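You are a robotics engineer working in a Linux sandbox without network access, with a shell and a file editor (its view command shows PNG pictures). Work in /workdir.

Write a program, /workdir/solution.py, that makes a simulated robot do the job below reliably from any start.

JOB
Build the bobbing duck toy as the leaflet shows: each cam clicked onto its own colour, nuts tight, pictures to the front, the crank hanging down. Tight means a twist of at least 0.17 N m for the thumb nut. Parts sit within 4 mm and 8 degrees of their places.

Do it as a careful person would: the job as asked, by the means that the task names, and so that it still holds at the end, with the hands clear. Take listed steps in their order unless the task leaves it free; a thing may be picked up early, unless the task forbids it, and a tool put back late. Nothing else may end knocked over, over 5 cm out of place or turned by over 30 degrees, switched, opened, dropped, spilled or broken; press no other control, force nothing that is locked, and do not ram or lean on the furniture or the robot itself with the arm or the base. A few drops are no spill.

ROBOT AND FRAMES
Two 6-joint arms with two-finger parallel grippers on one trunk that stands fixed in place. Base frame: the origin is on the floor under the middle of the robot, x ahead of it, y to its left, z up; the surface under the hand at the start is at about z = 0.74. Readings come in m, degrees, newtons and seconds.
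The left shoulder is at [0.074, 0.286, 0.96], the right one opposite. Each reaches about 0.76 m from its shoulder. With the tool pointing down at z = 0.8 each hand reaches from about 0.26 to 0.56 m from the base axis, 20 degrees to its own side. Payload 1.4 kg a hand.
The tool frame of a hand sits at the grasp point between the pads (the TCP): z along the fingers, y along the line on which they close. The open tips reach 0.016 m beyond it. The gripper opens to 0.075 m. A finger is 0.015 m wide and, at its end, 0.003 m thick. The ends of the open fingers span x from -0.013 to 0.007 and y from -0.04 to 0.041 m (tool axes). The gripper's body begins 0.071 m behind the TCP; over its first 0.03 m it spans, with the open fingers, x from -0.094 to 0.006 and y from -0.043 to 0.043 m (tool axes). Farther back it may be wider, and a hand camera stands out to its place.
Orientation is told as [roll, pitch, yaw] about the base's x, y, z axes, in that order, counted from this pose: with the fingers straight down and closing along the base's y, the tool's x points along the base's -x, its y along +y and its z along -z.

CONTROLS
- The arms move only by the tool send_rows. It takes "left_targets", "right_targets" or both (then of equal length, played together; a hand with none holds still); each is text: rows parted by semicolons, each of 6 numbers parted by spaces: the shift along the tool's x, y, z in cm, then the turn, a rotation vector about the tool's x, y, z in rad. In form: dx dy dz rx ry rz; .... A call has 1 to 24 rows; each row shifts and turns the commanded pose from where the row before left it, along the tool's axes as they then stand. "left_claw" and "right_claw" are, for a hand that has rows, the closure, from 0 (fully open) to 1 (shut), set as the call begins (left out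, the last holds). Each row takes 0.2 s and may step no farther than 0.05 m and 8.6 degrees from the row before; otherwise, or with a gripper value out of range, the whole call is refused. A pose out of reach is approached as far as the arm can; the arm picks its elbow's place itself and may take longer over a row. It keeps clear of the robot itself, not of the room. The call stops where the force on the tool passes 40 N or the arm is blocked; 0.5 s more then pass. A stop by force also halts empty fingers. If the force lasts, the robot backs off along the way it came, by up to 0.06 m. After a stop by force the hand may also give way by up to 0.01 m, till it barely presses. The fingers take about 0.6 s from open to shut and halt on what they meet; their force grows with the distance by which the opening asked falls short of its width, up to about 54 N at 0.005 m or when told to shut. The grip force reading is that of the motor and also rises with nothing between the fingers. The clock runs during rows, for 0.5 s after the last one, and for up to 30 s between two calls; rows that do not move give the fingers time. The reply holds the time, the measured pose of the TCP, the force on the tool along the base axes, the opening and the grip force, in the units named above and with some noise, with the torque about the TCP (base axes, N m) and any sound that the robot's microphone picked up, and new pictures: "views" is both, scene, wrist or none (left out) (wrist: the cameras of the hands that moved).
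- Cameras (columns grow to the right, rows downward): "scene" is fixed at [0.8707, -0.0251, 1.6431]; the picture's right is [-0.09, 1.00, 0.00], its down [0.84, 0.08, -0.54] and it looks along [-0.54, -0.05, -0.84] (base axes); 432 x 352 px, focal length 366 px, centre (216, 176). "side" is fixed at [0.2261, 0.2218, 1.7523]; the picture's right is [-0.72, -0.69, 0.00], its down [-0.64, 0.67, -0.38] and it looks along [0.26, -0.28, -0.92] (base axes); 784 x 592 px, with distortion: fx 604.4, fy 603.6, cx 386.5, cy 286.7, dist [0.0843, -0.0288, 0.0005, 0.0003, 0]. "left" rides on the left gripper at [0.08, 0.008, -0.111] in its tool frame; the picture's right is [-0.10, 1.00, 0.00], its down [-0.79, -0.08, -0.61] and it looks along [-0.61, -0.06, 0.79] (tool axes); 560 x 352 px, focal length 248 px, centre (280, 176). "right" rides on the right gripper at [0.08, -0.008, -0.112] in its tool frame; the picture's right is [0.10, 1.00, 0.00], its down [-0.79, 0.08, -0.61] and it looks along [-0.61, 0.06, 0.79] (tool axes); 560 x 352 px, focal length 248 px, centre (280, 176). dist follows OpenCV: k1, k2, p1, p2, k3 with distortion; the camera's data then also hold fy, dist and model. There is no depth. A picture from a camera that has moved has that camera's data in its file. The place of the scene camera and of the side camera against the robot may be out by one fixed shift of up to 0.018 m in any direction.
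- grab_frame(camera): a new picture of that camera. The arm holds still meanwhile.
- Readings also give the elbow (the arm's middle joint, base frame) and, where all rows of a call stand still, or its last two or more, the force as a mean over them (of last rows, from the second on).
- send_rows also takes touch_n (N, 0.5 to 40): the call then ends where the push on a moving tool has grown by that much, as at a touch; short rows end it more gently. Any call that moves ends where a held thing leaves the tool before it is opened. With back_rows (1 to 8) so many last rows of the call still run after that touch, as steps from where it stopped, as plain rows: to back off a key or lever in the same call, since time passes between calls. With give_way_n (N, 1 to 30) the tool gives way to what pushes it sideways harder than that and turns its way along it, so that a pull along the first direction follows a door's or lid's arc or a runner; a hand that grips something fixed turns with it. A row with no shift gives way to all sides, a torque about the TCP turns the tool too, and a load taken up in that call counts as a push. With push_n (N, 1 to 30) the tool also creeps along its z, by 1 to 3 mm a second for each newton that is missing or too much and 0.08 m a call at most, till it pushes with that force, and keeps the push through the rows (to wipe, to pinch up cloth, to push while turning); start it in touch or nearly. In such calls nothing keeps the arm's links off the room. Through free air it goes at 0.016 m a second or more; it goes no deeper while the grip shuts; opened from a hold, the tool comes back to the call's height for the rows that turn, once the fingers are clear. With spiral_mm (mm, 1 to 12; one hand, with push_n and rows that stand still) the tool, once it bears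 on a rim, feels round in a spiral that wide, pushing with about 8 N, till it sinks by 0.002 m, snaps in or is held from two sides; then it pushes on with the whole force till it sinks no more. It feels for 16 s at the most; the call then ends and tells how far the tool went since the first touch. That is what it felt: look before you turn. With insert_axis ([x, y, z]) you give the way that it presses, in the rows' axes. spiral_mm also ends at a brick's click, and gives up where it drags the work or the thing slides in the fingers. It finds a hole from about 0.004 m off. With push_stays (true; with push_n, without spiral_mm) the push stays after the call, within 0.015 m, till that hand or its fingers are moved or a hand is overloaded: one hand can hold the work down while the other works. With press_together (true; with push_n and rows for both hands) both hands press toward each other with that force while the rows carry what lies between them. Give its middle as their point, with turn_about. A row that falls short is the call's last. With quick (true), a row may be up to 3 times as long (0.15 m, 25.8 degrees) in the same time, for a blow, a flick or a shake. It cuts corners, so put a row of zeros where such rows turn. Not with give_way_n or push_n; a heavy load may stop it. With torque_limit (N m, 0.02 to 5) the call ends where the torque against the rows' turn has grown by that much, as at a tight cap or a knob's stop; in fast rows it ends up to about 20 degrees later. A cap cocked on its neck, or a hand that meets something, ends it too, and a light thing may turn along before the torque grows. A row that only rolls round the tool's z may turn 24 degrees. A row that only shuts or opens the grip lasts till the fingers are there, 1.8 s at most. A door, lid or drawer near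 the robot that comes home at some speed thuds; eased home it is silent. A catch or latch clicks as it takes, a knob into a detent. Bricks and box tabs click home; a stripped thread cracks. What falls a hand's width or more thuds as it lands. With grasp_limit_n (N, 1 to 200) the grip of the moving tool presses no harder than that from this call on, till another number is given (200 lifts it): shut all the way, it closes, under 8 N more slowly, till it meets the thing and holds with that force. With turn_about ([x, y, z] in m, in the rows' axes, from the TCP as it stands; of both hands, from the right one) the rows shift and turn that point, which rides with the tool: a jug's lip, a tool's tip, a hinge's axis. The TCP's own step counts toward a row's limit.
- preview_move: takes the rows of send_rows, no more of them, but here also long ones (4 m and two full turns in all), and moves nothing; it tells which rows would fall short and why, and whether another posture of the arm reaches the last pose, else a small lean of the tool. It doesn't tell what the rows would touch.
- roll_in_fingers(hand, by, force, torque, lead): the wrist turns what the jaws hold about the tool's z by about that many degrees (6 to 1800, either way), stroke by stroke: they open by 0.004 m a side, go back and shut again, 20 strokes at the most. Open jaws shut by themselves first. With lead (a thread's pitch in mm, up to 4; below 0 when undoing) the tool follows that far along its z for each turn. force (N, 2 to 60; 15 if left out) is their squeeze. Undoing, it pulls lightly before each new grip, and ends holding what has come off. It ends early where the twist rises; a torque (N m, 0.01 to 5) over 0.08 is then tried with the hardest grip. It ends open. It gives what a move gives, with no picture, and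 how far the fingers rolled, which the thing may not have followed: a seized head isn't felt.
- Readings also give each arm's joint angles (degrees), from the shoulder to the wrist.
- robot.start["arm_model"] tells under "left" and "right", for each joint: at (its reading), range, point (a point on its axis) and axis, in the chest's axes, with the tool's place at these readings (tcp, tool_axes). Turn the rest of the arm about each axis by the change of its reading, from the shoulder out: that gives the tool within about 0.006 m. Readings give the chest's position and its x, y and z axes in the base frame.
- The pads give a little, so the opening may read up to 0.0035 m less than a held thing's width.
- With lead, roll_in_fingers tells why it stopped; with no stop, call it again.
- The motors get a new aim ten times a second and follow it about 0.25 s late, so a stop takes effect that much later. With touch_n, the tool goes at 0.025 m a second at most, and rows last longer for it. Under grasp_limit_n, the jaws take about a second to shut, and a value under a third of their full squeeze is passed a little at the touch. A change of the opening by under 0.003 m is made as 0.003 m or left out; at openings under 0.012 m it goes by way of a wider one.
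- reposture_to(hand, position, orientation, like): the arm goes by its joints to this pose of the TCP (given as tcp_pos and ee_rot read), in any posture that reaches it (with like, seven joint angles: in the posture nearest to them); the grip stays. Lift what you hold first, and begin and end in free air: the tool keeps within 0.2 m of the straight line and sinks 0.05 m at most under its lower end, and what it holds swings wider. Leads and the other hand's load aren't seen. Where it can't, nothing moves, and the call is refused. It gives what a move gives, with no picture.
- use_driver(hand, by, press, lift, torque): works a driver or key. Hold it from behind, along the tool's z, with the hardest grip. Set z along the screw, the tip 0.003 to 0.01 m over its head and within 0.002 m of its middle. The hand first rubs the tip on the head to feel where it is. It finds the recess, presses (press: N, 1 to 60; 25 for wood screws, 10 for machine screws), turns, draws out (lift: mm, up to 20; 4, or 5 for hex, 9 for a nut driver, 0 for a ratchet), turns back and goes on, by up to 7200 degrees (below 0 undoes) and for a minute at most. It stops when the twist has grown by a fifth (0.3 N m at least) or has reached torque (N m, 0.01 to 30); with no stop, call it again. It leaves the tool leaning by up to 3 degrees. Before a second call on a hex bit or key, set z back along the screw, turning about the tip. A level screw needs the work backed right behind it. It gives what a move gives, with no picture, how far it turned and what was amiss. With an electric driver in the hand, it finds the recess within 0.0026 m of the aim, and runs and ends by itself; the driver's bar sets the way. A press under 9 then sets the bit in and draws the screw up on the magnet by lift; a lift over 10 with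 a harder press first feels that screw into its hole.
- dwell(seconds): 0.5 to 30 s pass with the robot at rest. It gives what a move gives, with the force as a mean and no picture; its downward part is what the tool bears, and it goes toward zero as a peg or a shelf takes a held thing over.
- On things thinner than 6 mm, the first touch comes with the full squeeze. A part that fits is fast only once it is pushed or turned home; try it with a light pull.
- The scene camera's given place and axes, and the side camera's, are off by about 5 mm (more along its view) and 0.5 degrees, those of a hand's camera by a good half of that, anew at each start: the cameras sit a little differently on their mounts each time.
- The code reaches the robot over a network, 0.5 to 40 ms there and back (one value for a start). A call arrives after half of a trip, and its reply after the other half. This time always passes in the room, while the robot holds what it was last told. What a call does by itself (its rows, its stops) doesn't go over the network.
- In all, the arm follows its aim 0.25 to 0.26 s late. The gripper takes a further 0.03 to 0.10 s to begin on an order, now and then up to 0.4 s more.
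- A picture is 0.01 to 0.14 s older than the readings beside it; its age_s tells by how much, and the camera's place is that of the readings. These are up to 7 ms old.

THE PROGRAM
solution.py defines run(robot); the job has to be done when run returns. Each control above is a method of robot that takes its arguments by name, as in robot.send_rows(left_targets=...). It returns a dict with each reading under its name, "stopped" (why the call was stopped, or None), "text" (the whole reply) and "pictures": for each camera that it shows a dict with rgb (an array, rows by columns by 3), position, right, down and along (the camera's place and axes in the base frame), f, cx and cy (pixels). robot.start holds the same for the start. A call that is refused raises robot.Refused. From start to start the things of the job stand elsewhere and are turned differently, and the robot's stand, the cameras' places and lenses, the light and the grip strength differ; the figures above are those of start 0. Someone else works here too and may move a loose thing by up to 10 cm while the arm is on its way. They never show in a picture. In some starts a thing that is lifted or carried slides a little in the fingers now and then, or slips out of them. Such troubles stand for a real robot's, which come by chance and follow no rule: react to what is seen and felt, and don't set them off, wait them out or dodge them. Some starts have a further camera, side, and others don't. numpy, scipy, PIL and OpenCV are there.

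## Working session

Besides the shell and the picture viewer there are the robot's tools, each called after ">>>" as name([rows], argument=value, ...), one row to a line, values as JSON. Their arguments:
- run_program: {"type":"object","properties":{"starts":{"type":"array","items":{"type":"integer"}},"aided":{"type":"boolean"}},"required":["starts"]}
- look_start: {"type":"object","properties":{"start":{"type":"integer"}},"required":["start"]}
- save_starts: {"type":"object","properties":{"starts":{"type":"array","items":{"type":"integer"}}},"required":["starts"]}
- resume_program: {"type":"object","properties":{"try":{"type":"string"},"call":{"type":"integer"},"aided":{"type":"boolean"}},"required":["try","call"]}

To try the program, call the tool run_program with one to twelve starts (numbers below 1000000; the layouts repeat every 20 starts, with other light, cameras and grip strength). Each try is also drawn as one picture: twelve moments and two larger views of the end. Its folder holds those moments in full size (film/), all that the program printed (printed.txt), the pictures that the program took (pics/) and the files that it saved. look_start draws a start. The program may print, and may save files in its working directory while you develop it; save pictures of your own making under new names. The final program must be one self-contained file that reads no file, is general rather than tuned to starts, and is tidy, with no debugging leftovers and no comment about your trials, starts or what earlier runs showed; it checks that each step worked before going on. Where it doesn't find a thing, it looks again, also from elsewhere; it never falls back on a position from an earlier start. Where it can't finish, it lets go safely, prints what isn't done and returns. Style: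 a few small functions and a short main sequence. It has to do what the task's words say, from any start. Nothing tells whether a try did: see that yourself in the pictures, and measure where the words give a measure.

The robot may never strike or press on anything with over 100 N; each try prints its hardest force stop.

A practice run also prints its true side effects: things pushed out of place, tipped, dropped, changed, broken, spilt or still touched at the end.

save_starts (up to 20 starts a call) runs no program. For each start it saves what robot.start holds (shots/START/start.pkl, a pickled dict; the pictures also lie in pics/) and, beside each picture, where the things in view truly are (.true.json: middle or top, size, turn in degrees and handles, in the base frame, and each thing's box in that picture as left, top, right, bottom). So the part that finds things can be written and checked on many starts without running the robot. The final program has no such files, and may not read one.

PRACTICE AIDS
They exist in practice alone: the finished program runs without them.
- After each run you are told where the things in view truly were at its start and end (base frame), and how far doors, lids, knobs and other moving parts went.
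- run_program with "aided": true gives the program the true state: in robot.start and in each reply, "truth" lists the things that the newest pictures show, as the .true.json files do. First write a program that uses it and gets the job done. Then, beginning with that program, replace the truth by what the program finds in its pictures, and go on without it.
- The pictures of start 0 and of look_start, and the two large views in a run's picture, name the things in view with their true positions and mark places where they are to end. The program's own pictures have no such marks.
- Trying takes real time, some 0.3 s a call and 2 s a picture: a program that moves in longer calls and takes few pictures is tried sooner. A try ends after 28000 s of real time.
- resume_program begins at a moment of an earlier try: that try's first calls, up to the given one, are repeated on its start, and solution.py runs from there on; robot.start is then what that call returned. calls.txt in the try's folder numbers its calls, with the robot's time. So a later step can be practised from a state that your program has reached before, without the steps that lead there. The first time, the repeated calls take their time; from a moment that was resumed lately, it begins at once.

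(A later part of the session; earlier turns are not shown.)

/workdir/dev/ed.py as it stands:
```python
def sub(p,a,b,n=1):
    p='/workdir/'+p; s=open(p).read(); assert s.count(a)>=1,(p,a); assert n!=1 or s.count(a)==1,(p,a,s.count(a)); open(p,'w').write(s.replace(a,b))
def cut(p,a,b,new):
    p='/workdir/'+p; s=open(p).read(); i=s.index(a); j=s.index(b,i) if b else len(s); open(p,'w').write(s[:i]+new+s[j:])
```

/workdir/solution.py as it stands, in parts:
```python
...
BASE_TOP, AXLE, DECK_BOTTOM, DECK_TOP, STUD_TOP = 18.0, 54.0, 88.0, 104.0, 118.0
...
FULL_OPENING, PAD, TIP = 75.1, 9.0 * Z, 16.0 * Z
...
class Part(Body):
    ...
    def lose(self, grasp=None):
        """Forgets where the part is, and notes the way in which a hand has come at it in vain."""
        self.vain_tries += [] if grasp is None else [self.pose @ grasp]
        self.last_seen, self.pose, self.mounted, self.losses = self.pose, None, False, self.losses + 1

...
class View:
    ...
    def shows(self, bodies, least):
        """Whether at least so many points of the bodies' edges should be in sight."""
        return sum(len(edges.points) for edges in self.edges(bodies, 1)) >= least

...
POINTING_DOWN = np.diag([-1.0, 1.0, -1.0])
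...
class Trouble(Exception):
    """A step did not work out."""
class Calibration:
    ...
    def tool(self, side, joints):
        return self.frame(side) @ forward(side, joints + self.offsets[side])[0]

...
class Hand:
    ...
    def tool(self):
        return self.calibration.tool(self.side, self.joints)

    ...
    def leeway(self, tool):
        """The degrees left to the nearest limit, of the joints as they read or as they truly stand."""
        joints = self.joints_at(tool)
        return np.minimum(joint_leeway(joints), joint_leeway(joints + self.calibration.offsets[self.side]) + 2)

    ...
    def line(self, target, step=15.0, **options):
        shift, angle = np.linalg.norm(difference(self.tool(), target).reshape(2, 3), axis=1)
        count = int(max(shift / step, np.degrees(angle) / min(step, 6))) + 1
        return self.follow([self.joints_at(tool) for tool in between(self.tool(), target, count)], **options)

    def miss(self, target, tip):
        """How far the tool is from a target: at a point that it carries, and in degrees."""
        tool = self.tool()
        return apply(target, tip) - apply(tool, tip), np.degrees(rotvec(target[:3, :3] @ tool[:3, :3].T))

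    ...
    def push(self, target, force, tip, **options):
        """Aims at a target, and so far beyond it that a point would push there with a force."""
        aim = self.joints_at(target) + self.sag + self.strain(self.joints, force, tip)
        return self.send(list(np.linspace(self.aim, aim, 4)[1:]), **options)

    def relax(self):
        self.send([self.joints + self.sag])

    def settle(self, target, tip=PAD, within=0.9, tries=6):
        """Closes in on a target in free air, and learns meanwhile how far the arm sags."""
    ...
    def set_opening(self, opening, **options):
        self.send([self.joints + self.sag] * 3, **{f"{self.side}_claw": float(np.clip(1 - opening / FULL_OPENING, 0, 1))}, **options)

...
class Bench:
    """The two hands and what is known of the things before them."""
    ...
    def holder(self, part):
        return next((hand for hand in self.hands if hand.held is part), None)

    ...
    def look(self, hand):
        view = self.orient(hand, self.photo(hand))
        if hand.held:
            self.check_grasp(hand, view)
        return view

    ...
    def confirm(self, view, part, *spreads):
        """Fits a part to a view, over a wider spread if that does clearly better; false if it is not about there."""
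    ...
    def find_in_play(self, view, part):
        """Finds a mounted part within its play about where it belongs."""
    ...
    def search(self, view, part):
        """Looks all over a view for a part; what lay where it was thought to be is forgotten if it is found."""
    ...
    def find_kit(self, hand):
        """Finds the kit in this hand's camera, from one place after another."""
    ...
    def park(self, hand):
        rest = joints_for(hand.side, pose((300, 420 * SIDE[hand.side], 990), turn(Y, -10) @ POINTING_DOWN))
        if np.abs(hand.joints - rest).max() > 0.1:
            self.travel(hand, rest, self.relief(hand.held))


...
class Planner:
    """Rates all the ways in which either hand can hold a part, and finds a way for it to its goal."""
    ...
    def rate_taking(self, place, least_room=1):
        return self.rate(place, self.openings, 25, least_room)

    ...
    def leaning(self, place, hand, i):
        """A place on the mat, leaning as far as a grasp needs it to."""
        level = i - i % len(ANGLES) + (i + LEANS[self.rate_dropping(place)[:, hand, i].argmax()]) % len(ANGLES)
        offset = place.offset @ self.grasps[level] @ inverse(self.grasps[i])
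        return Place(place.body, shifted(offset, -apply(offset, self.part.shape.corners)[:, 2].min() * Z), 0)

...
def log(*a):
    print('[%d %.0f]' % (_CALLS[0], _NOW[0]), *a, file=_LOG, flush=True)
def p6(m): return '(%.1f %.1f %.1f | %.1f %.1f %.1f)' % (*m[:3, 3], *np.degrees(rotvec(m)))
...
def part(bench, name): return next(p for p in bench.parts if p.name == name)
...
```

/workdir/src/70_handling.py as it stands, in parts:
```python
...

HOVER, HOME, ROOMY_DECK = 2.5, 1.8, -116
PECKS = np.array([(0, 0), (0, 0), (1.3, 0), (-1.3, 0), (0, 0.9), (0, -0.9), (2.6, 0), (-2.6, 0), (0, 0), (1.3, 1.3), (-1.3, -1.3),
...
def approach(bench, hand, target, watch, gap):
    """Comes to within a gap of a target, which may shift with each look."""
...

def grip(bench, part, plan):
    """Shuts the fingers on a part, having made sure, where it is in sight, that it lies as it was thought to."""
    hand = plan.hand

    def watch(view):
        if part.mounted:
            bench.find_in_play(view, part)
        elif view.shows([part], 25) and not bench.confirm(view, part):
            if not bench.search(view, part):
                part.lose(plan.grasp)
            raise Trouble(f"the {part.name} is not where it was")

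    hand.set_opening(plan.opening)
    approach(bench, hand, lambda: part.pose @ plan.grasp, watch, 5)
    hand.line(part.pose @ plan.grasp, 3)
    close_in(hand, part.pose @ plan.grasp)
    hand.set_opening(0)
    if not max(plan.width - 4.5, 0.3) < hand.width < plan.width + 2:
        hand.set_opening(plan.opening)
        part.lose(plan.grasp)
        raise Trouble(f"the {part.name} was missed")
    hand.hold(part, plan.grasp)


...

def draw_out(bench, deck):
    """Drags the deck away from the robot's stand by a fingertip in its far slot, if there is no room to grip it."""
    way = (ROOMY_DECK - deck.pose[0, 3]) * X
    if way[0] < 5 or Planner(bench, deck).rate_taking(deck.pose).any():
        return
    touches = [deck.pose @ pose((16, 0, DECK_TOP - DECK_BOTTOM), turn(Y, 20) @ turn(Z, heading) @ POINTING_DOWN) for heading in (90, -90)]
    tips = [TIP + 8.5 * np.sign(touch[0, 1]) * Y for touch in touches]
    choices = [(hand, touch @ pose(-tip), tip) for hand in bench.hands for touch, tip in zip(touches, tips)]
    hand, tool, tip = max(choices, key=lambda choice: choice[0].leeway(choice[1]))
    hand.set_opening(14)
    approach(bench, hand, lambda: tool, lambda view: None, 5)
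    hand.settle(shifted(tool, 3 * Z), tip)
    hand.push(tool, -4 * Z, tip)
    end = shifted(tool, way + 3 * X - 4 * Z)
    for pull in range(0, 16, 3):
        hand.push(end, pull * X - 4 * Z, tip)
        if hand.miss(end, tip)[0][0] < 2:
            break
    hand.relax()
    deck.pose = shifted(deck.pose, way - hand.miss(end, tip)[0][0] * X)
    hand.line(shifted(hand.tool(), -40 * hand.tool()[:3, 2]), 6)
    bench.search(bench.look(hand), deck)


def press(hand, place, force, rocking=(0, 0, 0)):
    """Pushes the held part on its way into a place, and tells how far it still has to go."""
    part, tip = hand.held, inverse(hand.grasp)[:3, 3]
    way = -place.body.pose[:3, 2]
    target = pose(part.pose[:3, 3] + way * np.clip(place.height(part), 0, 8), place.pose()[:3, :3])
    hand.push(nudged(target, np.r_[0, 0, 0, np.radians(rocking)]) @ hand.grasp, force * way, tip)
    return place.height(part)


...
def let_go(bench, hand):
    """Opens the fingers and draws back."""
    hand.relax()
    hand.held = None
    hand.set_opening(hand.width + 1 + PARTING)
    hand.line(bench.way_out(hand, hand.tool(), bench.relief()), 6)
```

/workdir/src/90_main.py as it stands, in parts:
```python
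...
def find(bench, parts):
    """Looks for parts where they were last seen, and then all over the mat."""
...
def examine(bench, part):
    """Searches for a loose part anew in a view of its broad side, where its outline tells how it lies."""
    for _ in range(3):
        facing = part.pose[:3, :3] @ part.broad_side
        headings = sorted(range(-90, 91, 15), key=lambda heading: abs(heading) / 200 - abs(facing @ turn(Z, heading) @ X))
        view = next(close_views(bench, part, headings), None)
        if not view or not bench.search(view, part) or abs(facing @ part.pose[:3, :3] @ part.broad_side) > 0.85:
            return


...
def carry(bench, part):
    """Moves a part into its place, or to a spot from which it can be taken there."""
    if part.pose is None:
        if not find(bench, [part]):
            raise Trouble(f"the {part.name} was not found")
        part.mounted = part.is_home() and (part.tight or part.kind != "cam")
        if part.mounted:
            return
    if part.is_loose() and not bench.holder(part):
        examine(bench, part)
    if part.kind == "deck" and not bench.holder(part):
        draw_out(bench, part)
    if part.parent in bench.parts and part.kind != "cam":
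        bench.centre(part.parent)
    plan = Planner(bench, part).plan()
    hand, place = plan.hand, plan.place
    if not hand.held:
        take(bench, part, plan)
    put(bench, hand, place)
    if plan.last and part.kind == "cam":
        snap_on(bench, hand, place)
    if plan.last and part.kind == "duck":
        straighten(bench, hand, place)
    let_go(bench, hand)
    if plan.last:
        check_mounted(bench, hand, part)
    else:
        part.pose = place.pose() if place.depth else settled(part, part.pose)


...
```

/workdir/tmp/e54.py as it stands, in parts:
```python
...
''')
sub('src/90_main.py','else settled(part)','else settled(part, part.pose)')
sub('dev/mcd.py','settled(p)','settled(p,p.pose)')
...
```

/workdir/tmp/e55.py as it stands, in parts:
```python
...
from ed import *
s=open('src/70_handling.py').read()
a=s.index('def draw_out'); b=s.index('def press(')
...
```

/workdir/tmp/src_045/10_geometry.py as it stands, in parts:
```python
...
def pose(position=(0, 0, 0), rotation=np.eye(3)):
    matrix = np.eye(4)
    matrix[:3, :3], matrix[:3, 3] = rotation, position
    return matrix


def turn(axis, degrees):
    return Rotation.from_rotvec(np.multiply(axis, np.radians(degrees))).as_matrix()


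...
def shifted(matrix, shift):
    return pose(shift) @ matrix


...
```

>>> run_program(starts=[103,104,107])

```text
start 103: the program ran to its end; ended at 81 s after 41 calls; force stops 0; side effects: none; picture: runs/048_start103/film.png
truly, at the start (base frame, m): side cheek middle [0.484, 0.41, 0.792], turned -90.0 degrees; side cheek middle [0.484, 0.31, 0.792], turned -90.0 degrees; crankshaft middle [0.479, 0.089, 0.778], turned -90.0 degrees; pond deck middle [0.224, 0.09, 0.757], turned -90.0 degrees; push rod middle [0.484, -0.12, 0.789], turned -90.0 degrees; rod duck middle [0.324, -0.109, 0.765], turned -90.0 degrees; push rod middle [0.484, -0.18, 0.789], turned -90.0 degrees; rod duck middle [0.341, -0.183, 0.765], turned -36.0 degrees; push rod middle [0.484, -0.24, 0.789], turned -90.0 degrees; rod duck middle [0.314, -0.243, 0.765], turned 145.0 degrees; teal wave crest middle [0.349, 0.38, 0.767], turned -90.0 degrees; blue wave crest middle [0.414, 0.38, 0.772], turned -90.0 degrees; bulrush middle [0.279, 0.425, 0.793], turned -90.0 degrees; bulrush middle [0.279, 0.295, 0.793], turned -90.0 degrees; card frog middle [0.279, 0.36, 0.774], turned -90.0 degrees; red cam middle [0.409, -0.245, 0.765], turned -90.0 degrees
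truly, at the end (base frame, m): side cheek middle [0.484, 0.41, 0.792], turned -90.0 degrees; side cheek middle [0.484, 0.31, 0.792], turned -90.0 degrees; crankshaft middle [0.479, 0.09, 0.778], turned -90.0 degrees; pond deck middle [0.225, 0.183, 0.757], turned -90.0 degrees; push rod middle [0.484, -0.12, 0.789], turned -90.0 degrees; rod duck middle [0.324, -0.109, 0.765], turned -90.0 degrees; push rod middle [0.484, -0.18, 0.789], turned -90.0 degrees; rod duck middle [0.341, -0.183, 0.765], turned -36.0 degrees; push rod middle [0.484, -0.24, 0.789], turned -90.0 degrees; rod duck middle [0.314, -0.243, 0.765], turned 145.0 degrees; teal wave crest middle [0.349, 0.38, 0.767], turned -90.0 degrees; blue wave crest middle [0.414, 0.38, 0.772], turned -90.0 degrees; bulrush middle [0.279, 0.425, 0.793], turned -90.0 degrees; bulrush middle [0.279, 0.295, 0.793], turned -90.0 degrees; card frog middle [0.279, 0.36, 0.774], turned -90.0 degrees; red cam middle [0.409, -0.245, 0.765], turned -90.0 degrees

start 104: the program ran to its end; ended at 38 s after 21 calls; force stops 0; side effects: none; picture: runs/048_start104/film.png
truly, at the start (base frame, m): side cheek middle [0.484, 0.26, 0.792], turned -90.0 degrees; side cheek middle [0.484, 0.16, 0.792], turned -90.0 degrees; crankshaft middle [0.479, -0.061, 0.778], turned -90.0 degrees; pond deck middle [0.224, -0.06, 0.757], turned -90.0 degrees; push rod middle [0.484, -0.27, 0.789], turned -90.0 degrees; rod duck middle [0.324, -0.259, 0.765], turned -90.0 degrees; push rod middle [0.484, -0.33, 0.789], turned -90.0 degrees; rod duck middle [0.304, -0.331, 0.765], turned -90.0 degrees; push rod middle [0.484, -0.39, 0.789], turned -90.0 degrees; rod duck middle [0.324, -0.403, 0.765],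 turned -90.0 degrees; teal wave crest middle [0.349, 0.23, 0.767], turned -90.0 degrees; blue wave crest middle [0.414, 0.23, 0.772], turned -90.0 degrees; bulrush middle [0.279, 0.275, 0.793], turned -90.0 degrees; bulrush middle [0.279, 0.145, 0.793], turned -90.0 degrees; card frog middle [0.279, 0.21, 0.774], turned -90.0 degrees; red cam middle [0.409, -0.395, 0.765], turned -90.0 degrees
truly, at the end (base frame, m): side cheek middle [0.484, 0.26, 0.792], turned -90.0 degrees; side cheek middle [0.484, 0.16, 0.792], turned -90.0 degrees; crankshaft middle [0.479, -0.061, 0.778], turned -90.0 degrees; pond deck middle [0.261, -0.061, 0.757], turned -89.0 degrees; push rod middle [0.484, -0.27, 0.789], turned -90.0 degrees; rod duck middle [0.324, -0.259, 0.765], turned -90.0 degrees; push rod middle [0.484, -0.33, 0.789], turned -90.0 degrees; rod duck middle [0.304, -0.331, 0.765], turned -90.0 degrees; push rod middle [0.484, -0.39, 0.789], turned -90.0 degrees; rod duck middle [0.324, -0.403, 0.765], turned -90.0 degrees; teal wave crest middle [0.349, 0.23, 0.767], turned -90.0 degrees; blue wave crest middle [0.414, 0.23, 0.772], turned -90.0 degrees; bulrush middle [0.279, 0.275, 0.793], turned -90.0 degrees; bulrush middle [0.279, 0.145, 0.793], turned -90.0 degrees; card frog middle [0.279, 0.21, 0.774], turned -90.0 degrees; red cam middle [0.409, -0.395, 0.765], turned -90.0 degrees

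start 107: the program ran to its end; ended at 63 s after 35 calls; force stops 0; side effects: none; picture: runs/048_start107/film.png
truly, at the start (base frame, m): side cheek middle [0.484, 0.21, 0.792], turned -90.0 degrees; side cheek middle [0.484, 0.11, 0.792], turned -90.0 degrees; crankshaft middle [0.479, -0.11, 0.778], turned -90.0 degrees; pond deck middle [0.224, -0.11, 0.757], turned -90.0 degrees; push rod middle [0.484, -0.32, 0.789], turned -90.0 degrees; rod duck middle [0.309, -0.3, 0.765], turned -67.0 degrees; push rod middle [0.484, -0.38, 0.789], turned -90.0 degrees; rod duck middle [0.332, -0.368, 0.765], turned -89.0 degrees; push rod middle [0.484, -0.44, 0.789], turned -90.0 degrees; rod duck middle [0.324, -0.453, 0.765], turned -90.0 degrees; teal wave crest middle [0.349, 0.18, 0.767], turned -90.0 degrees; blue wave crest middle [0.414, 0.18, 0.772], turned -90.0 degrees; bulrush middle [0.279, 0.225, 0.793], turned -90.0 degrees; bulrush middle [0.279, 0.095, 0.793], turned -90.0 degrees; card frog middle [0.279, 0.16, 0.774], turned -90.0 degrees; red cam middle [0.409, -0.445, 0.765], turned -90.0 degrees
truly, at the end (base frame, m): side cheek middle [0.484, 0.21, 0.792], turned -90.0 degrees; side cheek middle [0.484, 0.11, 0.792], turned -90.0 degrees; crankshaft middle [0.479, -0.11, 0.778], turned -90.0 degrees; pond deck middle [0.23, -0.11, 0.757], turned -90.0 degrees; push rod middle [0.484, -0.32, 0.789], turned -90.0 degrees; rod duck middle [0.309, -0.3, 0.765], turned -67.0 degrees; push rod middle [0.484, -0.38, 0.789], turned -90.0 degrees; rod duck middle [0.332, -0.368, 0.765], turned -89.0 degrees; push rod middle [0.484, -0.44, 0.789], turned -90.0 degrees; rod duck middle [0.324, -0.453, 0.765], turned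 -90.0 degrees; teal wave crest middle [0.349, 0.18, 0.767], turned -90.0 degrees; blue wave crest middle [0.414, 0.18, 0.772], turned -90.0 degrees; bulrush middle [0.279, 0.225, 0.793], turned -90.0 degrees; bulrush middle [0.279, 0.095, 0.793], turned -90.0 degrees; card frog middle [0.279, 0.16, 0.774], turned -90.0 degrees; red cam middle [0.409, -0.445, 0.765], turned -90.0 degrees
```

```bash
cd /workdir && for s in 103 104 107; do echo == $s; cat runs/048_start$s/log.txt 2>/dev/null || ls runs/048_start$s; done; cat dev/sd.py
```

```text
== 103
[5 10] LOOK 1 l (2.4 5.2 -0.1 | -0.9 -1.2 -0.8) 0.90/739 0.98/390 0.99/417  
[8 20] LOOK 2 r (-11.5 -5.3 1.6 | 1.7 -2.6 -0.3) 0.84/651 0.99/152 0.99/386  
[8 20] draw_out (-135.0 0.0 0.0 | 0.0 0.0 0.0)
[12 32] LOOK 3 l (1.2 -3.1 -0.8 | -0.7 -0.4 -0.0) 0.93/256 1.00/2 0.98/417  
[14 34] LOOK 4 l (0.0 -0.2 -0.0 | -0.0 -0.0 0.0) 0.94/227 0.00/0 1.00/419  
[26 46] LOOK 5 l (-0.3 -0.2 -0.7 | -0.0 0.1 0.0) 0.82/308 1.00/50 0.99/341  
[26 46]    search pond deck (-134.9 93.1 0.0 | -0.2 0.2 -0.2) 11.8s
[26 46] draw_out -> (-134.9 93.1 0.0 | -0.2 0.2 -0.2)
[26 46] draw_out (-134.9 93.1 0.0 | -0.2 0.2 -0.2)
[26 46] draw_out -> (-134.9 93.1 0.0 | -0.2 0.2 -0.2)
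[29 63] LOOK 6 l (-0.8 0.9 -0.2 | 0.1 0.1 0.2) 0.93/490 0.95/60 0.96/373  
[29 63]    fit pond deck ok 0.92/309 (0.2 -0.0 0.0 | 0.1 0.0 -0.2) s0
[31 66] LOOK 7 l (0.3 -0.3 0.2 | -0.1 -0.0 -0.1) 0.94/405 1.00/65 0.99/362  
[31 66]    fit pond deck ok 0.94/382 (-0.1 0.1 0.0 | 0.1 -0.0 0.1) s0
[33 69] LOOK 8 l (-0.2 -0.4 0.0 | 0.0 0.0 -0.1) 0.96/267 0.97/32 0.98/312  
[33 69]    fit pond deck ok 0.87/445 (0.0 0.0 0.1 | 0.0 -0.1 -0.0) s1
[38 74] GRIPPED (-134.8 93.2 0.2 | -0.0 0.1 -0.3) 57.8
[41 80] END real 66 cpu 17
== 104
[5 9] LOOK 1 l (21.2 -3.6 -2.5 | 1.0 3.4 1.5) 0.96/519 0.99/349 1.00/374  
[8 19] LOOK 2 r (7.7 5.7 -0.2 | -0.6 0.8 -0.3) 0.88/847 0.98/308 0.99/404  
[8 19] draw_out (-135.0 0.0 0.0 | 0.0 0.0 0.0)
[11 27] LOOK 3 r (1.1 2.2 0.7 | 0.3 -0.4 0.2) 0.97/210 1.00/37 0.95/410  
[13 29] LOOK 4 r (-0.5 0.6 0.3 | 0.0 -0.0 0.1) 0.98/208 1.00/20 1.00/409  
[21 38] LOOK 5 r (-0.2 0.1 -1.1 | 0.0 0.0 0.0) 0.98/331 0.96/110 0.98/318  
[21 38]    search pond deck (-98.6 -0.6 0.1 | 0.1 0.4 0.9) 13.5s
[21 38] draw_out -> (-98.6 -0.6 0.1 | 0.1 0.4 0.9)
[21 38] draw_out (-98.6 -0.6 0.1 | 0.1 0.4 0.9)
[21 38] draw_out -> (-98.6 -0.6 0.1 | 0.1 0.4 0.9)
[21 38] TROUBLE no way was found to carry the pond deck
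[21 38] draw_out (-98.6 -0.6 0.1 | 0.1 0.4 0.9)
[21 38] draw_out -> (-98.6 -0.6 0.1 | 0.1 0.4 0.9)
[21 38] TROUBLE no way was found to carry the pond deck
[21 38] draw_out (-98.6 -0.6 0.1 | 0.1 0.4 0.9)
[21 38] draw_out -> (-98.6 -0.6 0.1 | 0.1 0.4 0.9)
[21 38] TROUBLE no way was found to carry the pond deck
[21 38] END real 55 cpu 27
== 107
[5 8] LOOK 1 l (14.9 -9.9 -1.3 | 1.8 1.7 1.4) 0.93/450 0.99/356 0.98/300  
[8 18] LOOK 2 r (11.4 17.5 -1.0 | -1.9 1.8 -1.6) 0.89/891 0.99/366 0.99/391  
[8 18] draw_out (-135.0 0.0 0.0 | 0.0 0.0 0.0)
[11 26] LOOK 3 r (0.1 -1.3 0.2 | -0.4 -0.5 0.3) 0.96/226 1.00/37 0.91/418  
[14 29] LOOK 4 r (-0.3 0.4 0.1 | -0.0 -0.1 0.1) 0.97/213 1.00/24 0.95/417  
[25 39] LOOK 5 r (-0.3 0.0 -0.8 | -0.1 0.0 -0.0) 0.80/332 0.96/115 0.99/322  
[25 39]    search pond deck (-129.5 0.2 0.1 | 0.1 0.4 -0.1) 10.4s
[25 39] draw_out -> (-129.5 0.2 0.1 | 0.1 0.4 -0.1)
[25 39] draw_out (-129.5 0.2 0.1 | 0.1 0.4 -0.1)
[25 39] draw_out -> (-129.5 0.2 0.1 | 0.1 0.4 -0.1)
[28 54] LOOK 6 r (-0.2 -0.8 -0.1 | -0.0 0.1 -0.1) 0.92/288 0.94/102 0.99/340  
[28 54]    fit pond deck ok 0.95/398 (-0.1 0.0 0.0 | -0.1 0.0 -0.1) s0
[30 57] LOOK 7 r (-0.2 0.1 0.2 | 0.0 0.0 -0.0) 0.94/228 1.00/77 0.96/341  
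[30 57]    fit pond deck ok 0.94/427 (-0.0 -0.1 -0.0 | -0.1 0.1 0.0) s0
[32 60] GRIPPED (-129.6 0.1 0.1 | -0.1 0.4 -0.1) 58.0
[35 64] END real 55 cpu 15
"""sd.py RUN START FROM TO: sends"""
import pickle,sys,numpy as np
np.set_printoptions(precision=1,suppress=True,linewidth=200)
R=pickle.load(open('/workdir/runs/%03d_start%s/sends.pkl'%(int(sys.argv[1]),sys.argv[2]),'rb'))
for r in R:
    if int(sys.argv[3])<=r['call']<=int(sys.argv[4]): print(r['call'],r['side'][0],'n%d'%len(r['aims']),'w%.1f'%r['width'],r['force'],r['tool'][:3,3],'lag',np.degrees(r['aims'][-1]-r['joints']),'' if r['ok'] else 'NOK',*r['options'].values())
```

```bash
cd /workdir && python3 dev/sd.py 48 104 12 21; echo; python3 dev/sd.py 48 107 13 25
```

```text
12 r n3 w14.3 [0.1, 0.7, 1.6] [-121.8   -1.5   39.2] lag [-0.1  0.9 -0.  -0.1  0.3  0.2] 
13 r n1 w14.3 [-0.2, 1.1, 1.2] [-121.8   -1.5   39.3] lag [-0.1  0.9 -0.  -0.1  0.3  0.2]  wrist
14 r n1 w14.3 [-0.4, -0.6, 0.2] [-121.5    0.1   36.6] lag [ 0.   0.5 -0.3 -0.2  0.   0.1] 
15 r n3 w14.3 [2.5, 2.5, 2.0] [-119.8    2.4   31.3] lag [-0.1  0.6  0.2 -1.2 -0.4  0.3] 
16 r n3 w14.3 [-3.8, -1.8, 2.6] [-108.1   -0.9   31.1] lag [-0.5  1.4 -0.9 -2.2 -1.3  0.7] 
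17 r n3 w14.0 [-4.8, -1.6, 4.3] [-101.5   -0.6   31.3] lag [-0.7  0.7 -0.4 -5.7 -3.   1.3] 
18 r n3 w14.0 [-4.6, -1.1, 3.5] [-82.5   0.7  30.8] lag [-0.6  0.6 -0.2 -6.9 -2.3  1.2] 
19 r n1 w14.6 [2.1, 2.1, -0.6] [-84.3  -0.6  32.2] lag [ 0.   0.1  0.  -0.6 -0.2  0.1] 
20 r n8 w14.3 [1.6, 2.1, -1.1] [-74.4  -1.3  70.1] lag [-0.3 -0.7 -0.5  0.1 -0.3  0.3] 
21 r n1 w14.3 [0.2, 0.5, -0.9] [-74.1  -0.9  70.7] lag [-0.3 -0.6 -0.5  0.2 -0.3  0.3]  wrist

13 r n3 w13.7 [0.1, 0.1, 2.0] [-121.3   -0.5   39. ] lag [-0.   0.8  0.1 -0.1  0.5 -0.1] 
14 r n1 w13.7 [-0.2, 0.3, 0.9] [-121.5   -0.6   38.8] lag [-0.   0.8  0.1 -0.   0.5 -0.2]  wrist
15 r n1 w13.7 [-1.5, -0.5, 1.6] [-122.8   -1.6   35.8] lag [-0.4  0.4 -0.2 -0.3  0.6  0.3] 
16 r n1 w13.7 [0.8, 2.6, -1.9] [-120.6    0.5   36.2] lag [-0.3 -0.7 -0.   0.1  0.4  0. ] 
17 r n1 w13.7 [-0.7, -0.9, 0.0] [-122.7   -1.5   36.9] lag [-0.  -0.2 -0.1 -0.1  0.1  0.1] 
18 r n1 w13.7 [-1.8, -1.2, -0.7] [-122.2   -0.9   36.4] lag [-0.  -0.  -0.1 -0.3  0.2 -0.3] 
19 r n1 w13.7 [-2.0, -0.8, 0.6] [-121.9   -0.6   36.3] lag [-0.  -0.  -0.1 -0.3  0.2 -0. ] 
20 r n3 w13.7 [-0.5, -1.5, 3.4] [-118.7    2.5   33.6] lag [ 0.1  0.8  0.3 -1.7 -0.1  0.2] 
21 r n3 w13.4 [-3.8, -2.4, 4.6] [-110.1    0.4   33.4] lag [-0.7  1.2 -0.4 -3.4 -1.4  1.2] 
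22 r n3 w13.9 [-2.5, -2.0, 3.4] [-88.4   5.3  28.2] lag [-0.5  0.6 -0.3 -3.5 -1.1  1.3] 
23 r n1 w13.7 [-0.8, -0.2, 1.2] [-88.5   5.6  28.9] lag [-0.   0.  -0.  -0.2  0.1  0.1] 
24 r n8 w13.7 [-1.0, -0.2, -1.7] [-77.    5.6  66.8] lag [-0.3 -0.7 -0.5  0.4 -0.4  0.3] 
25 r n1 w13.7 [-0.8, -0.3, -1.4] [-76.9   5.6  66.8] lag [-0.3 -0.7 -0.5  0.4 -0.4  0.3]  wrist
```

```bash
cd /workdir && cat > tmp/e56.py <<'EOF'
import sys; sys.path.insert(0,'dev')
from ed import *
cut('src/70_handling.py','def draw_out','def press(','''def draw_out(bench, deck):
    """Drags the deck by a fingertip in its far slot to where there is room to grip it, between the robot and the toy."""
    leanings = [turn(Y, 20) @ turn(Z, heading) @ POINTING_DOWN for heading in (90, -90)]
    tips = [TIP + 8.5 * np.sign(leaning[0, 1]) * Y for leaning in leanings]
    touches = [(pose((19, 0, DECK_TOP - DECK_BOTTOM), leaning) @ pose(-tip), tip) for leaning, tip in zip(leanings, tips)]
    hand, (touch, tip) = max(itertools.product(bench.hands, touches), key=lambda pair: pair[0].leeway(deck.pose @ pair[1][0]))
    hand.set_opening(14)
    approach(bench, hand, lambda: deck.pose @ touch, lambda view: watch_over(bench, view, deck), 5)
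    hand.settle(deck.pose @ touch @ pose(-3 * Z), tip)
    hand.line(deck.pose @ touch @ pose(5 * Z), 2)
    start, way = hand.tool(), (ROOMY_DECK - deck.pose[0, 3]) * X
    end = shifted(start, way)
    hand.line(end, 3, weight=2)
    for pull in range(1, 8):
        if hand.miss(end, tip)[0][0] * np.sign(way[0]) > 4:
            hand.push(end, pull * np.sign(way) - 2 * Z, tip)
    hand.relax()
    deck.pose = shifted(deck.pose, -hand.miss(start, tip)[0][0] * X)
    hand.line(hand.tool() @ pose(-40 * Z), 6)
    bench.search(bench.look(hand), deck)


''')
cut('src/70_handling.py','def grip(','    hand.line(part.pose @ plan.grasp, 3)','''def watch_over(bench, view, part, grasp=None):
    """Makes sure, where a part is in sight, that it lies as it was thought to."""
    if part.mounted:
        bench.find_in_play(view, part)
    elif view.shows([part], 25) and not bench.confirm(view, part):
        if not bench.search(view, part):
            part.lose(grasp)
        raise Trouble(f"the {part.name} is not where it was")


def grip(bench, part, plan):
    hand = plan.hand
    hand.set_opening(plan.opening)
    approach(bench, hand, lambda: part.pose @ plan.grasp, lambda view: watch_over(bench, view, part, plan.grasp), 5)
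''')
sub('src/70_handling.py','2.5, 1.8, -116','2.5, 1.8, -117')
sub('src/90_main.py','''    if part.kind == "deck" and not bench.holder(part):
        draw_out(bench, part)
''','''    if part.kind == "deck" and not bench.holder(part) and not Planner(bench, part).rate_taking(part.pose).any():
        draw_out(bench, part)
        raise Trouble("there was no room to grip the deck")
''')
EOF
python3 tmp/e56.py && cat > exp/e21.py <<'EOF'
def experiment(robot):
    global ROOMY_DECK
    bench = Bench(robot); left, right = bench.hands
    for hand, other in ((left, right), (right, left)):
        bench.park(other); bench.find_kit(hand)
    deck = part(bench, 'pond deck')
    for ROOMY_DECK in (-117, -135, -117, -102, -117, -142, -117):
        try:
            if deck.pose is None: find(bench, [deck])
            log('AIM', ROOMY_DECK, 'grips', Planner(bench, deck).rate_taking(deck.pose).any())
            draw_out(bench, deck)
        except Trouble as t: log('TROUBLE', t)
    plan = Planner(bench, deck).plan()
    grip(bench, deck, plan); log('GRIPPED', p6(deck.pose), plan.hand.width); let_go(bench, plan.hand)
EOF
grep -n "def difference" -A6 src/10_geometry.py; python3 build.py dev exp/e21.py && python3 -c "import runpy; runpy.run_path('solution.py')"
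```

```text
30:def difference(start, end):
31-    """The six numbers that nudge one pose into another."""
32-    relative = inverse(start) @ end
33-    return np.r_[relative[:3, 3], rotvec(relative)]
34-
35-
36-def shifted(matrix, shift):
2391 lines
```

>>> run_program(starts=[103,104,107])

```text
start 103: the program ran to its end; ended at 253 s after 119 calls; force stops 0; side effects: none; picture: runs/049_start103/film.png
truly, at the start (base frame, m): side cheek middle [0.484, 0.41, 0.792], turned -90.0 degrees; side cheek middle [0.484, 0.31, 0.792], turned -90.0 degrees; crankshaft middle [0.479, 0.089, 0.778], turned -90.0 degrees; pond deck middle [0.224, 0.09, 0.757], turned -90.0 degrees; push rod middle [0.484, -0.12, 0.789], turned -90.0 degrees; rod duck middle [0.324, -0.109, 0.765], turned -90.0 degrees; push rod middle [0.484, -0.18, 0.789], turned -90.0 degrees; rod duck middle [0.341, -0.183, 0.765], turned -36.0 degrees; push rod middle [0.484, -0.24, 0.789], turned -90.0 degrees; rod duck middle [0.314, -0.243, 0.765], turned 145.0 degrees; teal wave crest middle [0.349, 0.38, 0.767], turned -90.0 degrees; blue wave crest middle [0.414, 0.38, 0.772], turned -90.0 degrees; bulrush middle [0.279, 0.425, 0.793], turned -90.0 degrees; bulrush middle [0.279, 0.295, 0.793], turned -90.0 degrees; card frog middle [0.279, 0.36, 0.774], turned -90.0 degrees; red cam middle [0.409, -0.245, 0.765], turned -90.0 degrees
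truly, at the end (base frame, m): side cheek middle [0.484, 0.41, 0.792], turned -90.0 degrees; side cheek middle [0.484, 0.31, 0.792], turned -90.0 degrees; crankshaft middle [0.479, 0.089, 0.778], turned -90.0 degrees; pond deck middle [0.237, 0.09, 0.757], turned -90.0 degrees; push rod middle [0.484, -0.12, 0.789], turned -90.0 degrees; rod duck middle [0.324, -0.109, 0.765], turned -90.0 degrees; push rod middle [0.484, -0.18, 0.789], turned -90.0 degrees; rod duck middle [0.341, -0.183, 0.765], turned -36.0 degrees; push rod middle [0.484, -0.24, 0.789], turned -90.0 degrees; rod duck middle [0.314, -0.243, 0.765], turned 145.0 degrees; teal wave crest middle [0.349, 0.38, 0.767], turned -90.0 degrees; blue wave crest middle [0.414, 0.38, 0.772], turned -90.0 degrees; bulrush middle [0.279, 0.425, 0.793], turned -90.0 degrees; bulrush middle [0.279, 0.295, 0.793], turned -90.0 degrees; card frog middle [0.279, 0.36, 0.774], turned -90.0 degrees; red cam middle [0.409, -0.245, 0.765], turned -90.0 degrees

start 104: the program ran to its end; ended at 255 s after 125 calls; force stops 0; side effects: none; picture: runs/049_start104/film.png
truly, at the start (base frame, m): side cheek middle [0.484, 0.26, 0.792], turned -90.0 degrees; side cheek middle [0.484, 0.16, 0.792], turned -90.0 degrees; crankshaft middle [0.479, -0.061, 0.778], turned -90.0 degrees; pond deck middle [0.224, -0.06, 0.757], turned -90.0 degrees; push rod middle [0.484, -0.27, 0.789], turned -90.0 degrees; rod duck middle [0.324, -0.259, 0.765], turned -90.0 degrees; push rod middle [0.484, -0.33, 0.789], turned -90.0 degrees; rod duck middle [0.304, -0.331, 0.765], turned -90.0 degrees; push rod middle [0.484, -0.39, 0.789], turned -90.0 degrees; rod duck middle [0.324, -0.403, 0.765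], turned -90.0 degrees; teal wave crest middle [0.349, 0.23, 0.767], turned -90.0 degrees; blue wave crest middle [0.414, 0.23, 0.772], turned -90.0 degrees; bulrush middle [0.279, 0.275, 0.793], turned -90.0 degrees; bulrush middle [0.279, 0.145, 0.793], turned -90.0 degrees; card frog middle [0.279, 0.21, 0.774], turned -90.0 degrees; red cam middle [0.409, -0.395, 0.765], turned -90.0 degrees
truly, at the end (base frame, m): side cheek middle [0.484, 0.26, 0.792], turned -90.0 degrees; side cheek middle [0.484, 0.16, 0.792], turned -90.0 degrees; crankshaft middle [0.479, -0.061, 0.778], turned -90.0 degrees; pond deck middle [0.236, -0.053, 0.757], turned -84.0 degrees; push rod middle [0.484, -0.27, 0.789], turned -90.0 degrees; rod duck middle [0.324, -0.259, 0.765], turned -90.0 degrees; push rod middle [0.484, -0.33, 0.789], turned -90.0 degrees; rod duck middle [0.304, -0.331, 0.765], turned -90.0 degrees; push rod middle [0.484, -0.39, 0.789], turned -90.0 degrees; rod duck middle [0.324, -0.403, 0.765], turned -90.0 degrees; teal wave crest middle [0.349, 0.23, 0.767], turned -90.0 degrees; blue wave crest middle [0.414, 0.23, 0.772], turned -90.0 degrees; bulrush middle [0.279, 0.275, 0.793], turned -90.0 degrees; bulrush middle [0.279, 0.145, 0.793], turned -90.0 degrees; card frog middle [0.279, 0.21, 0.774], turned -90.0 degrees; red cam middle [0.409, -0.395, 0.765], turned -90.0 degrees

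start 107: the program ran to its end; ended at 248 s after 115 calls; force stops 0; side effects: none; picture: runs/049_start107/film.png
truly, at the start (base frame, m): side cheek middle [0.484, 0.21, 0.792], turned -90.0 degrees; side cheek middle [0.484, 0.11, 0.792], turned -90.0 degrees; crankshaft middle [0.479, -0.11, 0.778], turned -90.0 degrees; pond deck middle [0.224, -0.11, 0.757], turned -90.0 degrees; push rod middle [0.484, -0.32, 0.789], turned -90.0 degrees; rod duck middle [0.309, -0.3, 0.765], turned -67.0 degrees; push rod middle [0.484, -0.38, 0.789], turned -90.0 degrees; rod duck middle [0.332, -0.368, 0.765], turned -89.0 degrees; push rod middle [0.484, -0.44, 0.789], turned -90.0 degrees; rod duck middle [0.324, -0.453, 0.765], turned -90.0 degrees; teal wave crest middle [0.349, 0.18, 0.767], turned -90.0 degrees; blue wave crest middle [0.414, 0.18, 0.772], turned -90.0 degrees; bulrush middle [0.279, 0.225, 0.793], turned -90.0 degrees; bulrush middle [0.279, 0.095, 0.793], turned -90.0 degrees; card frog middle [0.279, 0.16, 0.774], turned -90.0 degrees; red cam middle [0.409, -0.445, 0.765], turned -90.0 degrees
truly, at the end (base frame, m): side cheek middle [0.484, 0.21, 0.792], turned -90.0 degrees; side cheek middle [0.484, 0.11, 0.792], turned -90.0 degrees; crankshaft middle [0.479, -0.11, 0.778], turned -90.0 degrees; pond deck middle [0.238, -0.183, 0.757], turned -85.0 degrees; push rod middle [0.484, -0.32, 0.789], turned -90.0 degrees; rod duck middle [0.309, -0.3, 0.765], turned -67.0 degrees; push rod middle [0.484, -0.38, 0.789], turned -90.0 degrees; rod duck middle [0.332, -0.368, 0.765], turned -89.0 degrees; push rod middle [0.484, -0.44, 0.789], turned -90.0 degrees; rod duck middle [0.324, -0.453, 0.765], turned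 -90.0 degrees; teal wave crest middle [0.349, 0.18, 0.767], turned -90.0 degrees; blue wave crest middle [0.414, 0.18, 0.772], turned -90.0 degrees; bulrush middle [0.279, 0.225, 0.793], turned -90.0 degrees; bulrush middle [0.279, 0.095, 0.793], turned -90.0 degrees; card frog middle [0.279, 0.16, 0.774], turned -90.0 degrees; red cam middle [0.409, -0.445, 0.765], turned -90.0 degrees
```

```bash
cd /workdir && for s in 103 104 107; do echo == $s; grep -v "LOOK\|  fit\|search" runs/049_start$s/log.txt; done
```

```text
== 103
[8 20] AIM -117 grips True
[8 20] draw_out (-135.0 0.0 0.0 | 0.0 0.0 0.0)
[23 46] draw_out -> (-122.6 0.4 0.2 | -0.1 0.4 -0.2)
[23 46] AIM -135 grips True
[23 46] draw_out (-122.6 0.4 0.2 | -0.1 0.4 -0.2)
[37 76] draw_out -> (-125.7 -0.0 0.0 | -0.0 0.2 -0.2)
[37 76] AIM -117 grips True
[37 76] draw_out (-125.7 -0.0 0.0 | -0.0 0.2 -0.2)
[51 108] draw_out -> (-123.1 0.7 0.2 | -0.1 0.3 -0.1)
[51 108] AIM -102 grips True
[51 108] draw_out (-123.1 0.7 0.2 | -0.1 0.3 -0.1)
[65 136] draw_out -> (-105.8 1.6 0.0 | -0.0 0.2 -0.7)
[65 136] AIM -117 grips True
[65 136] draw_out (-105.8 1.6 0.0 | -0.0 0.2 -0.7)
[79 165] draw_out -> (-118.9 0.3 0.0 | -0.0 0.2 -0.2)
[79 165] AIM -142 grips True
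[79 165] draw_out (-118.9 0.3 0.0 | -0.0 0.2 -0.2)
[92 194] draw_out -> (-123.4 -0.5 0.0 | -0.0 0.1 -0.4)
[92 194] AIM -117 grips True
[92 194] draw_out (-123.4 -0.5 0.0 | -0.0 0.1 -0.4)
[109 227] draw_out -> (-122.0 -0.1 0.2 | -0.0 0.4 -0.4)
[116 249] GRIPPED (-122.0 -0.1 0.1 | -0.0 0.2 -0.4) 57.4
[119 253] END real 280 cpu 102
== 104
[8 19] AIM -117 grips False
[8 19] draw_out (-135.0 0.0 0.0 | 0.0 0.0 0.0)
[23 41] draw_out -> (-121.9 -0.0 0.1 | 0.1 0.4 0.5)
[23 41] AIM -135 grips True
[23 41] draw_out (-121.9 -0.0 0.1 | 0.1 0.4 0.5)
[38 71] draw_out -> (-130.8 -0.3 0.1 | 0.0 0.3 1.1)
[38 71] AIM -117 grips True
[38 71] draw_out (-130.8 -0.3 0.1 | 0.0 0.3 1.1)
[54 101] draw_out -> (-122.0 -1.0 0.0 | 0.0 0.3 1.6)
[54 101] AIM -102 grips True
[54 101] draw_out (-122.0 -1.0 0.0 | 0.0 0.3 1.6)
[69 131] draw_out -> (-106.5 -1.7 0.0 | 0.1 0.3 2.1)
[69 131] AIM -117 grips True
[69 131] draw_out (-106.5 -1.7 0.0 | 0.1 0.3 2.1)
[83 161] draw_out -> (-116.9 -1.7 0.1 | 0.1 0.5 2.1)
[83 161] AIM -142 grips True
[83 161] draw_out (-116.9 -1.7 0.1 | 0.1 0.5 2.1)
[99 194] draw_out -> (-126.3 7.7 0.1 | -0.0 0.3 6.0)
[99 194] AIM -117 grips True
[99 194] draw_out (-126.3 7.7 0.1 | -0.0 0.3 6.0)
[112 223] draw_out -> (-123.4 7.5 0.0 | -0.0 0.2 6.0)
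[122 249] GRIPPED (-123.6 7.5 0.1 | -0.0 0.1 6.0) 57.5
[125 255] END real 289 cpu 101
== 107
[8 18] AIM -117 grips False
[8 18] draw_out (-135.0 0.0 0.0 | 0.0 0.0 0.0)
[11 26] TROUBLE the pond deck is not where it was
[11 26] AIM -135 grips True
[11 26] draw_out (-103.6 -84.8 0.1 | 0.3 0.3 1.4)
[23 58] draw_out -> (-133.5 -85.2 0.1 | 0.1 0.4 1.6)
[23 58] AIM -117 grips True
[23 58] draw_out (-133.5 -85.2 0.1 | 0.1 0.4 1.6)
[42 94] draw_out -> (-116.7 -77.6 0.0 | 0.0 0.2 2.9)
[42 94] AIM -102 grips True
[42 94] draw_out (-116.7 -77.6 0.0 | 0.0 0.2 2.9)
[56 124] draw_out -> (-107.6 -78.8 0.0 | -0.0 0.3 2.9)
[56 124] AIM -117 grips True
[56 124] draw_out (-107.6 -78.8 0.0 | -0.0 0.3 2.9)
[70 155] draw_out -> (-120.7 -78.8 0.1 | -0.0 0.3 2.9)
[70 155] AIM -142 grips True
[70 155] draw_out (-120.7 -78.8 0.1 | -0.0 0.3 2.9)
[90 192] draw_out -> (-121.8 -72.9 0.1 | -0.0 0.3 5.4)
[90 192] AIM -117 grips True
[90 192] draw_out (-121.8 -72.9 0.1 | -0.0 0.3 5.4)
[101 218] draw_out -> (-121.8 -72.9 0.0 | 0.0 0.3 5.5)
[112 243] GRIPPED (-121.8 -73.2 0.2 | 0.0 0.2 5.5) 57.3
[115 248] END real 291 cpu 109
```

```bash
cd /workdir && cat > tmp/e57.py <<'EOF'
import sys; sys.path.insert(0,'dev')
from ed import *
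sub('src/70_handling.py','2.5, 1.8, -117','2.5, 1.8, -114')
sub('src/70_handling.py','''def draw_out(bench, deck):
    """Drags the deck by a fingertip in its far slot to where there is room to grip it, between the robot and the toy."""
''','''def is_hemmed_in(bench, deck):
    """Whether the deck lies too near the robot's stand or the toy to be gripped."""
    askew = deck.pose[0, 3] - ROOMY_DECK
    return 7 < abs(askew) and askew < 30 and not Planner(bench, deck).rate_taking(deck.pose).any()


def draw_out(bench, deck):
    """Drags the deck by a fingertip in its far slot to midway between the robot's stand and the toy."""
''')
sub('src/90_main.py','''    if part.kind == "deck" and not bench.holder(part) and not Planner(bench, part).rate_taking(part.pose).any():
        draw_out(bench, part)
        raise Trouble("there was no room to grip the deck")
''','''    for _ in range(3):
        if part.kind == "deck" and not bench.holder(part) and is_hemmed_in(bench, part):
            draw_out(bench, part)
''')
EOF
python3 tmp/e57.py && python3 build.py dev && python3 -c "import runpy; runpy.run_path('solution.py')" && cp -r src tmp/src_050
```

```text
2381 lines
```

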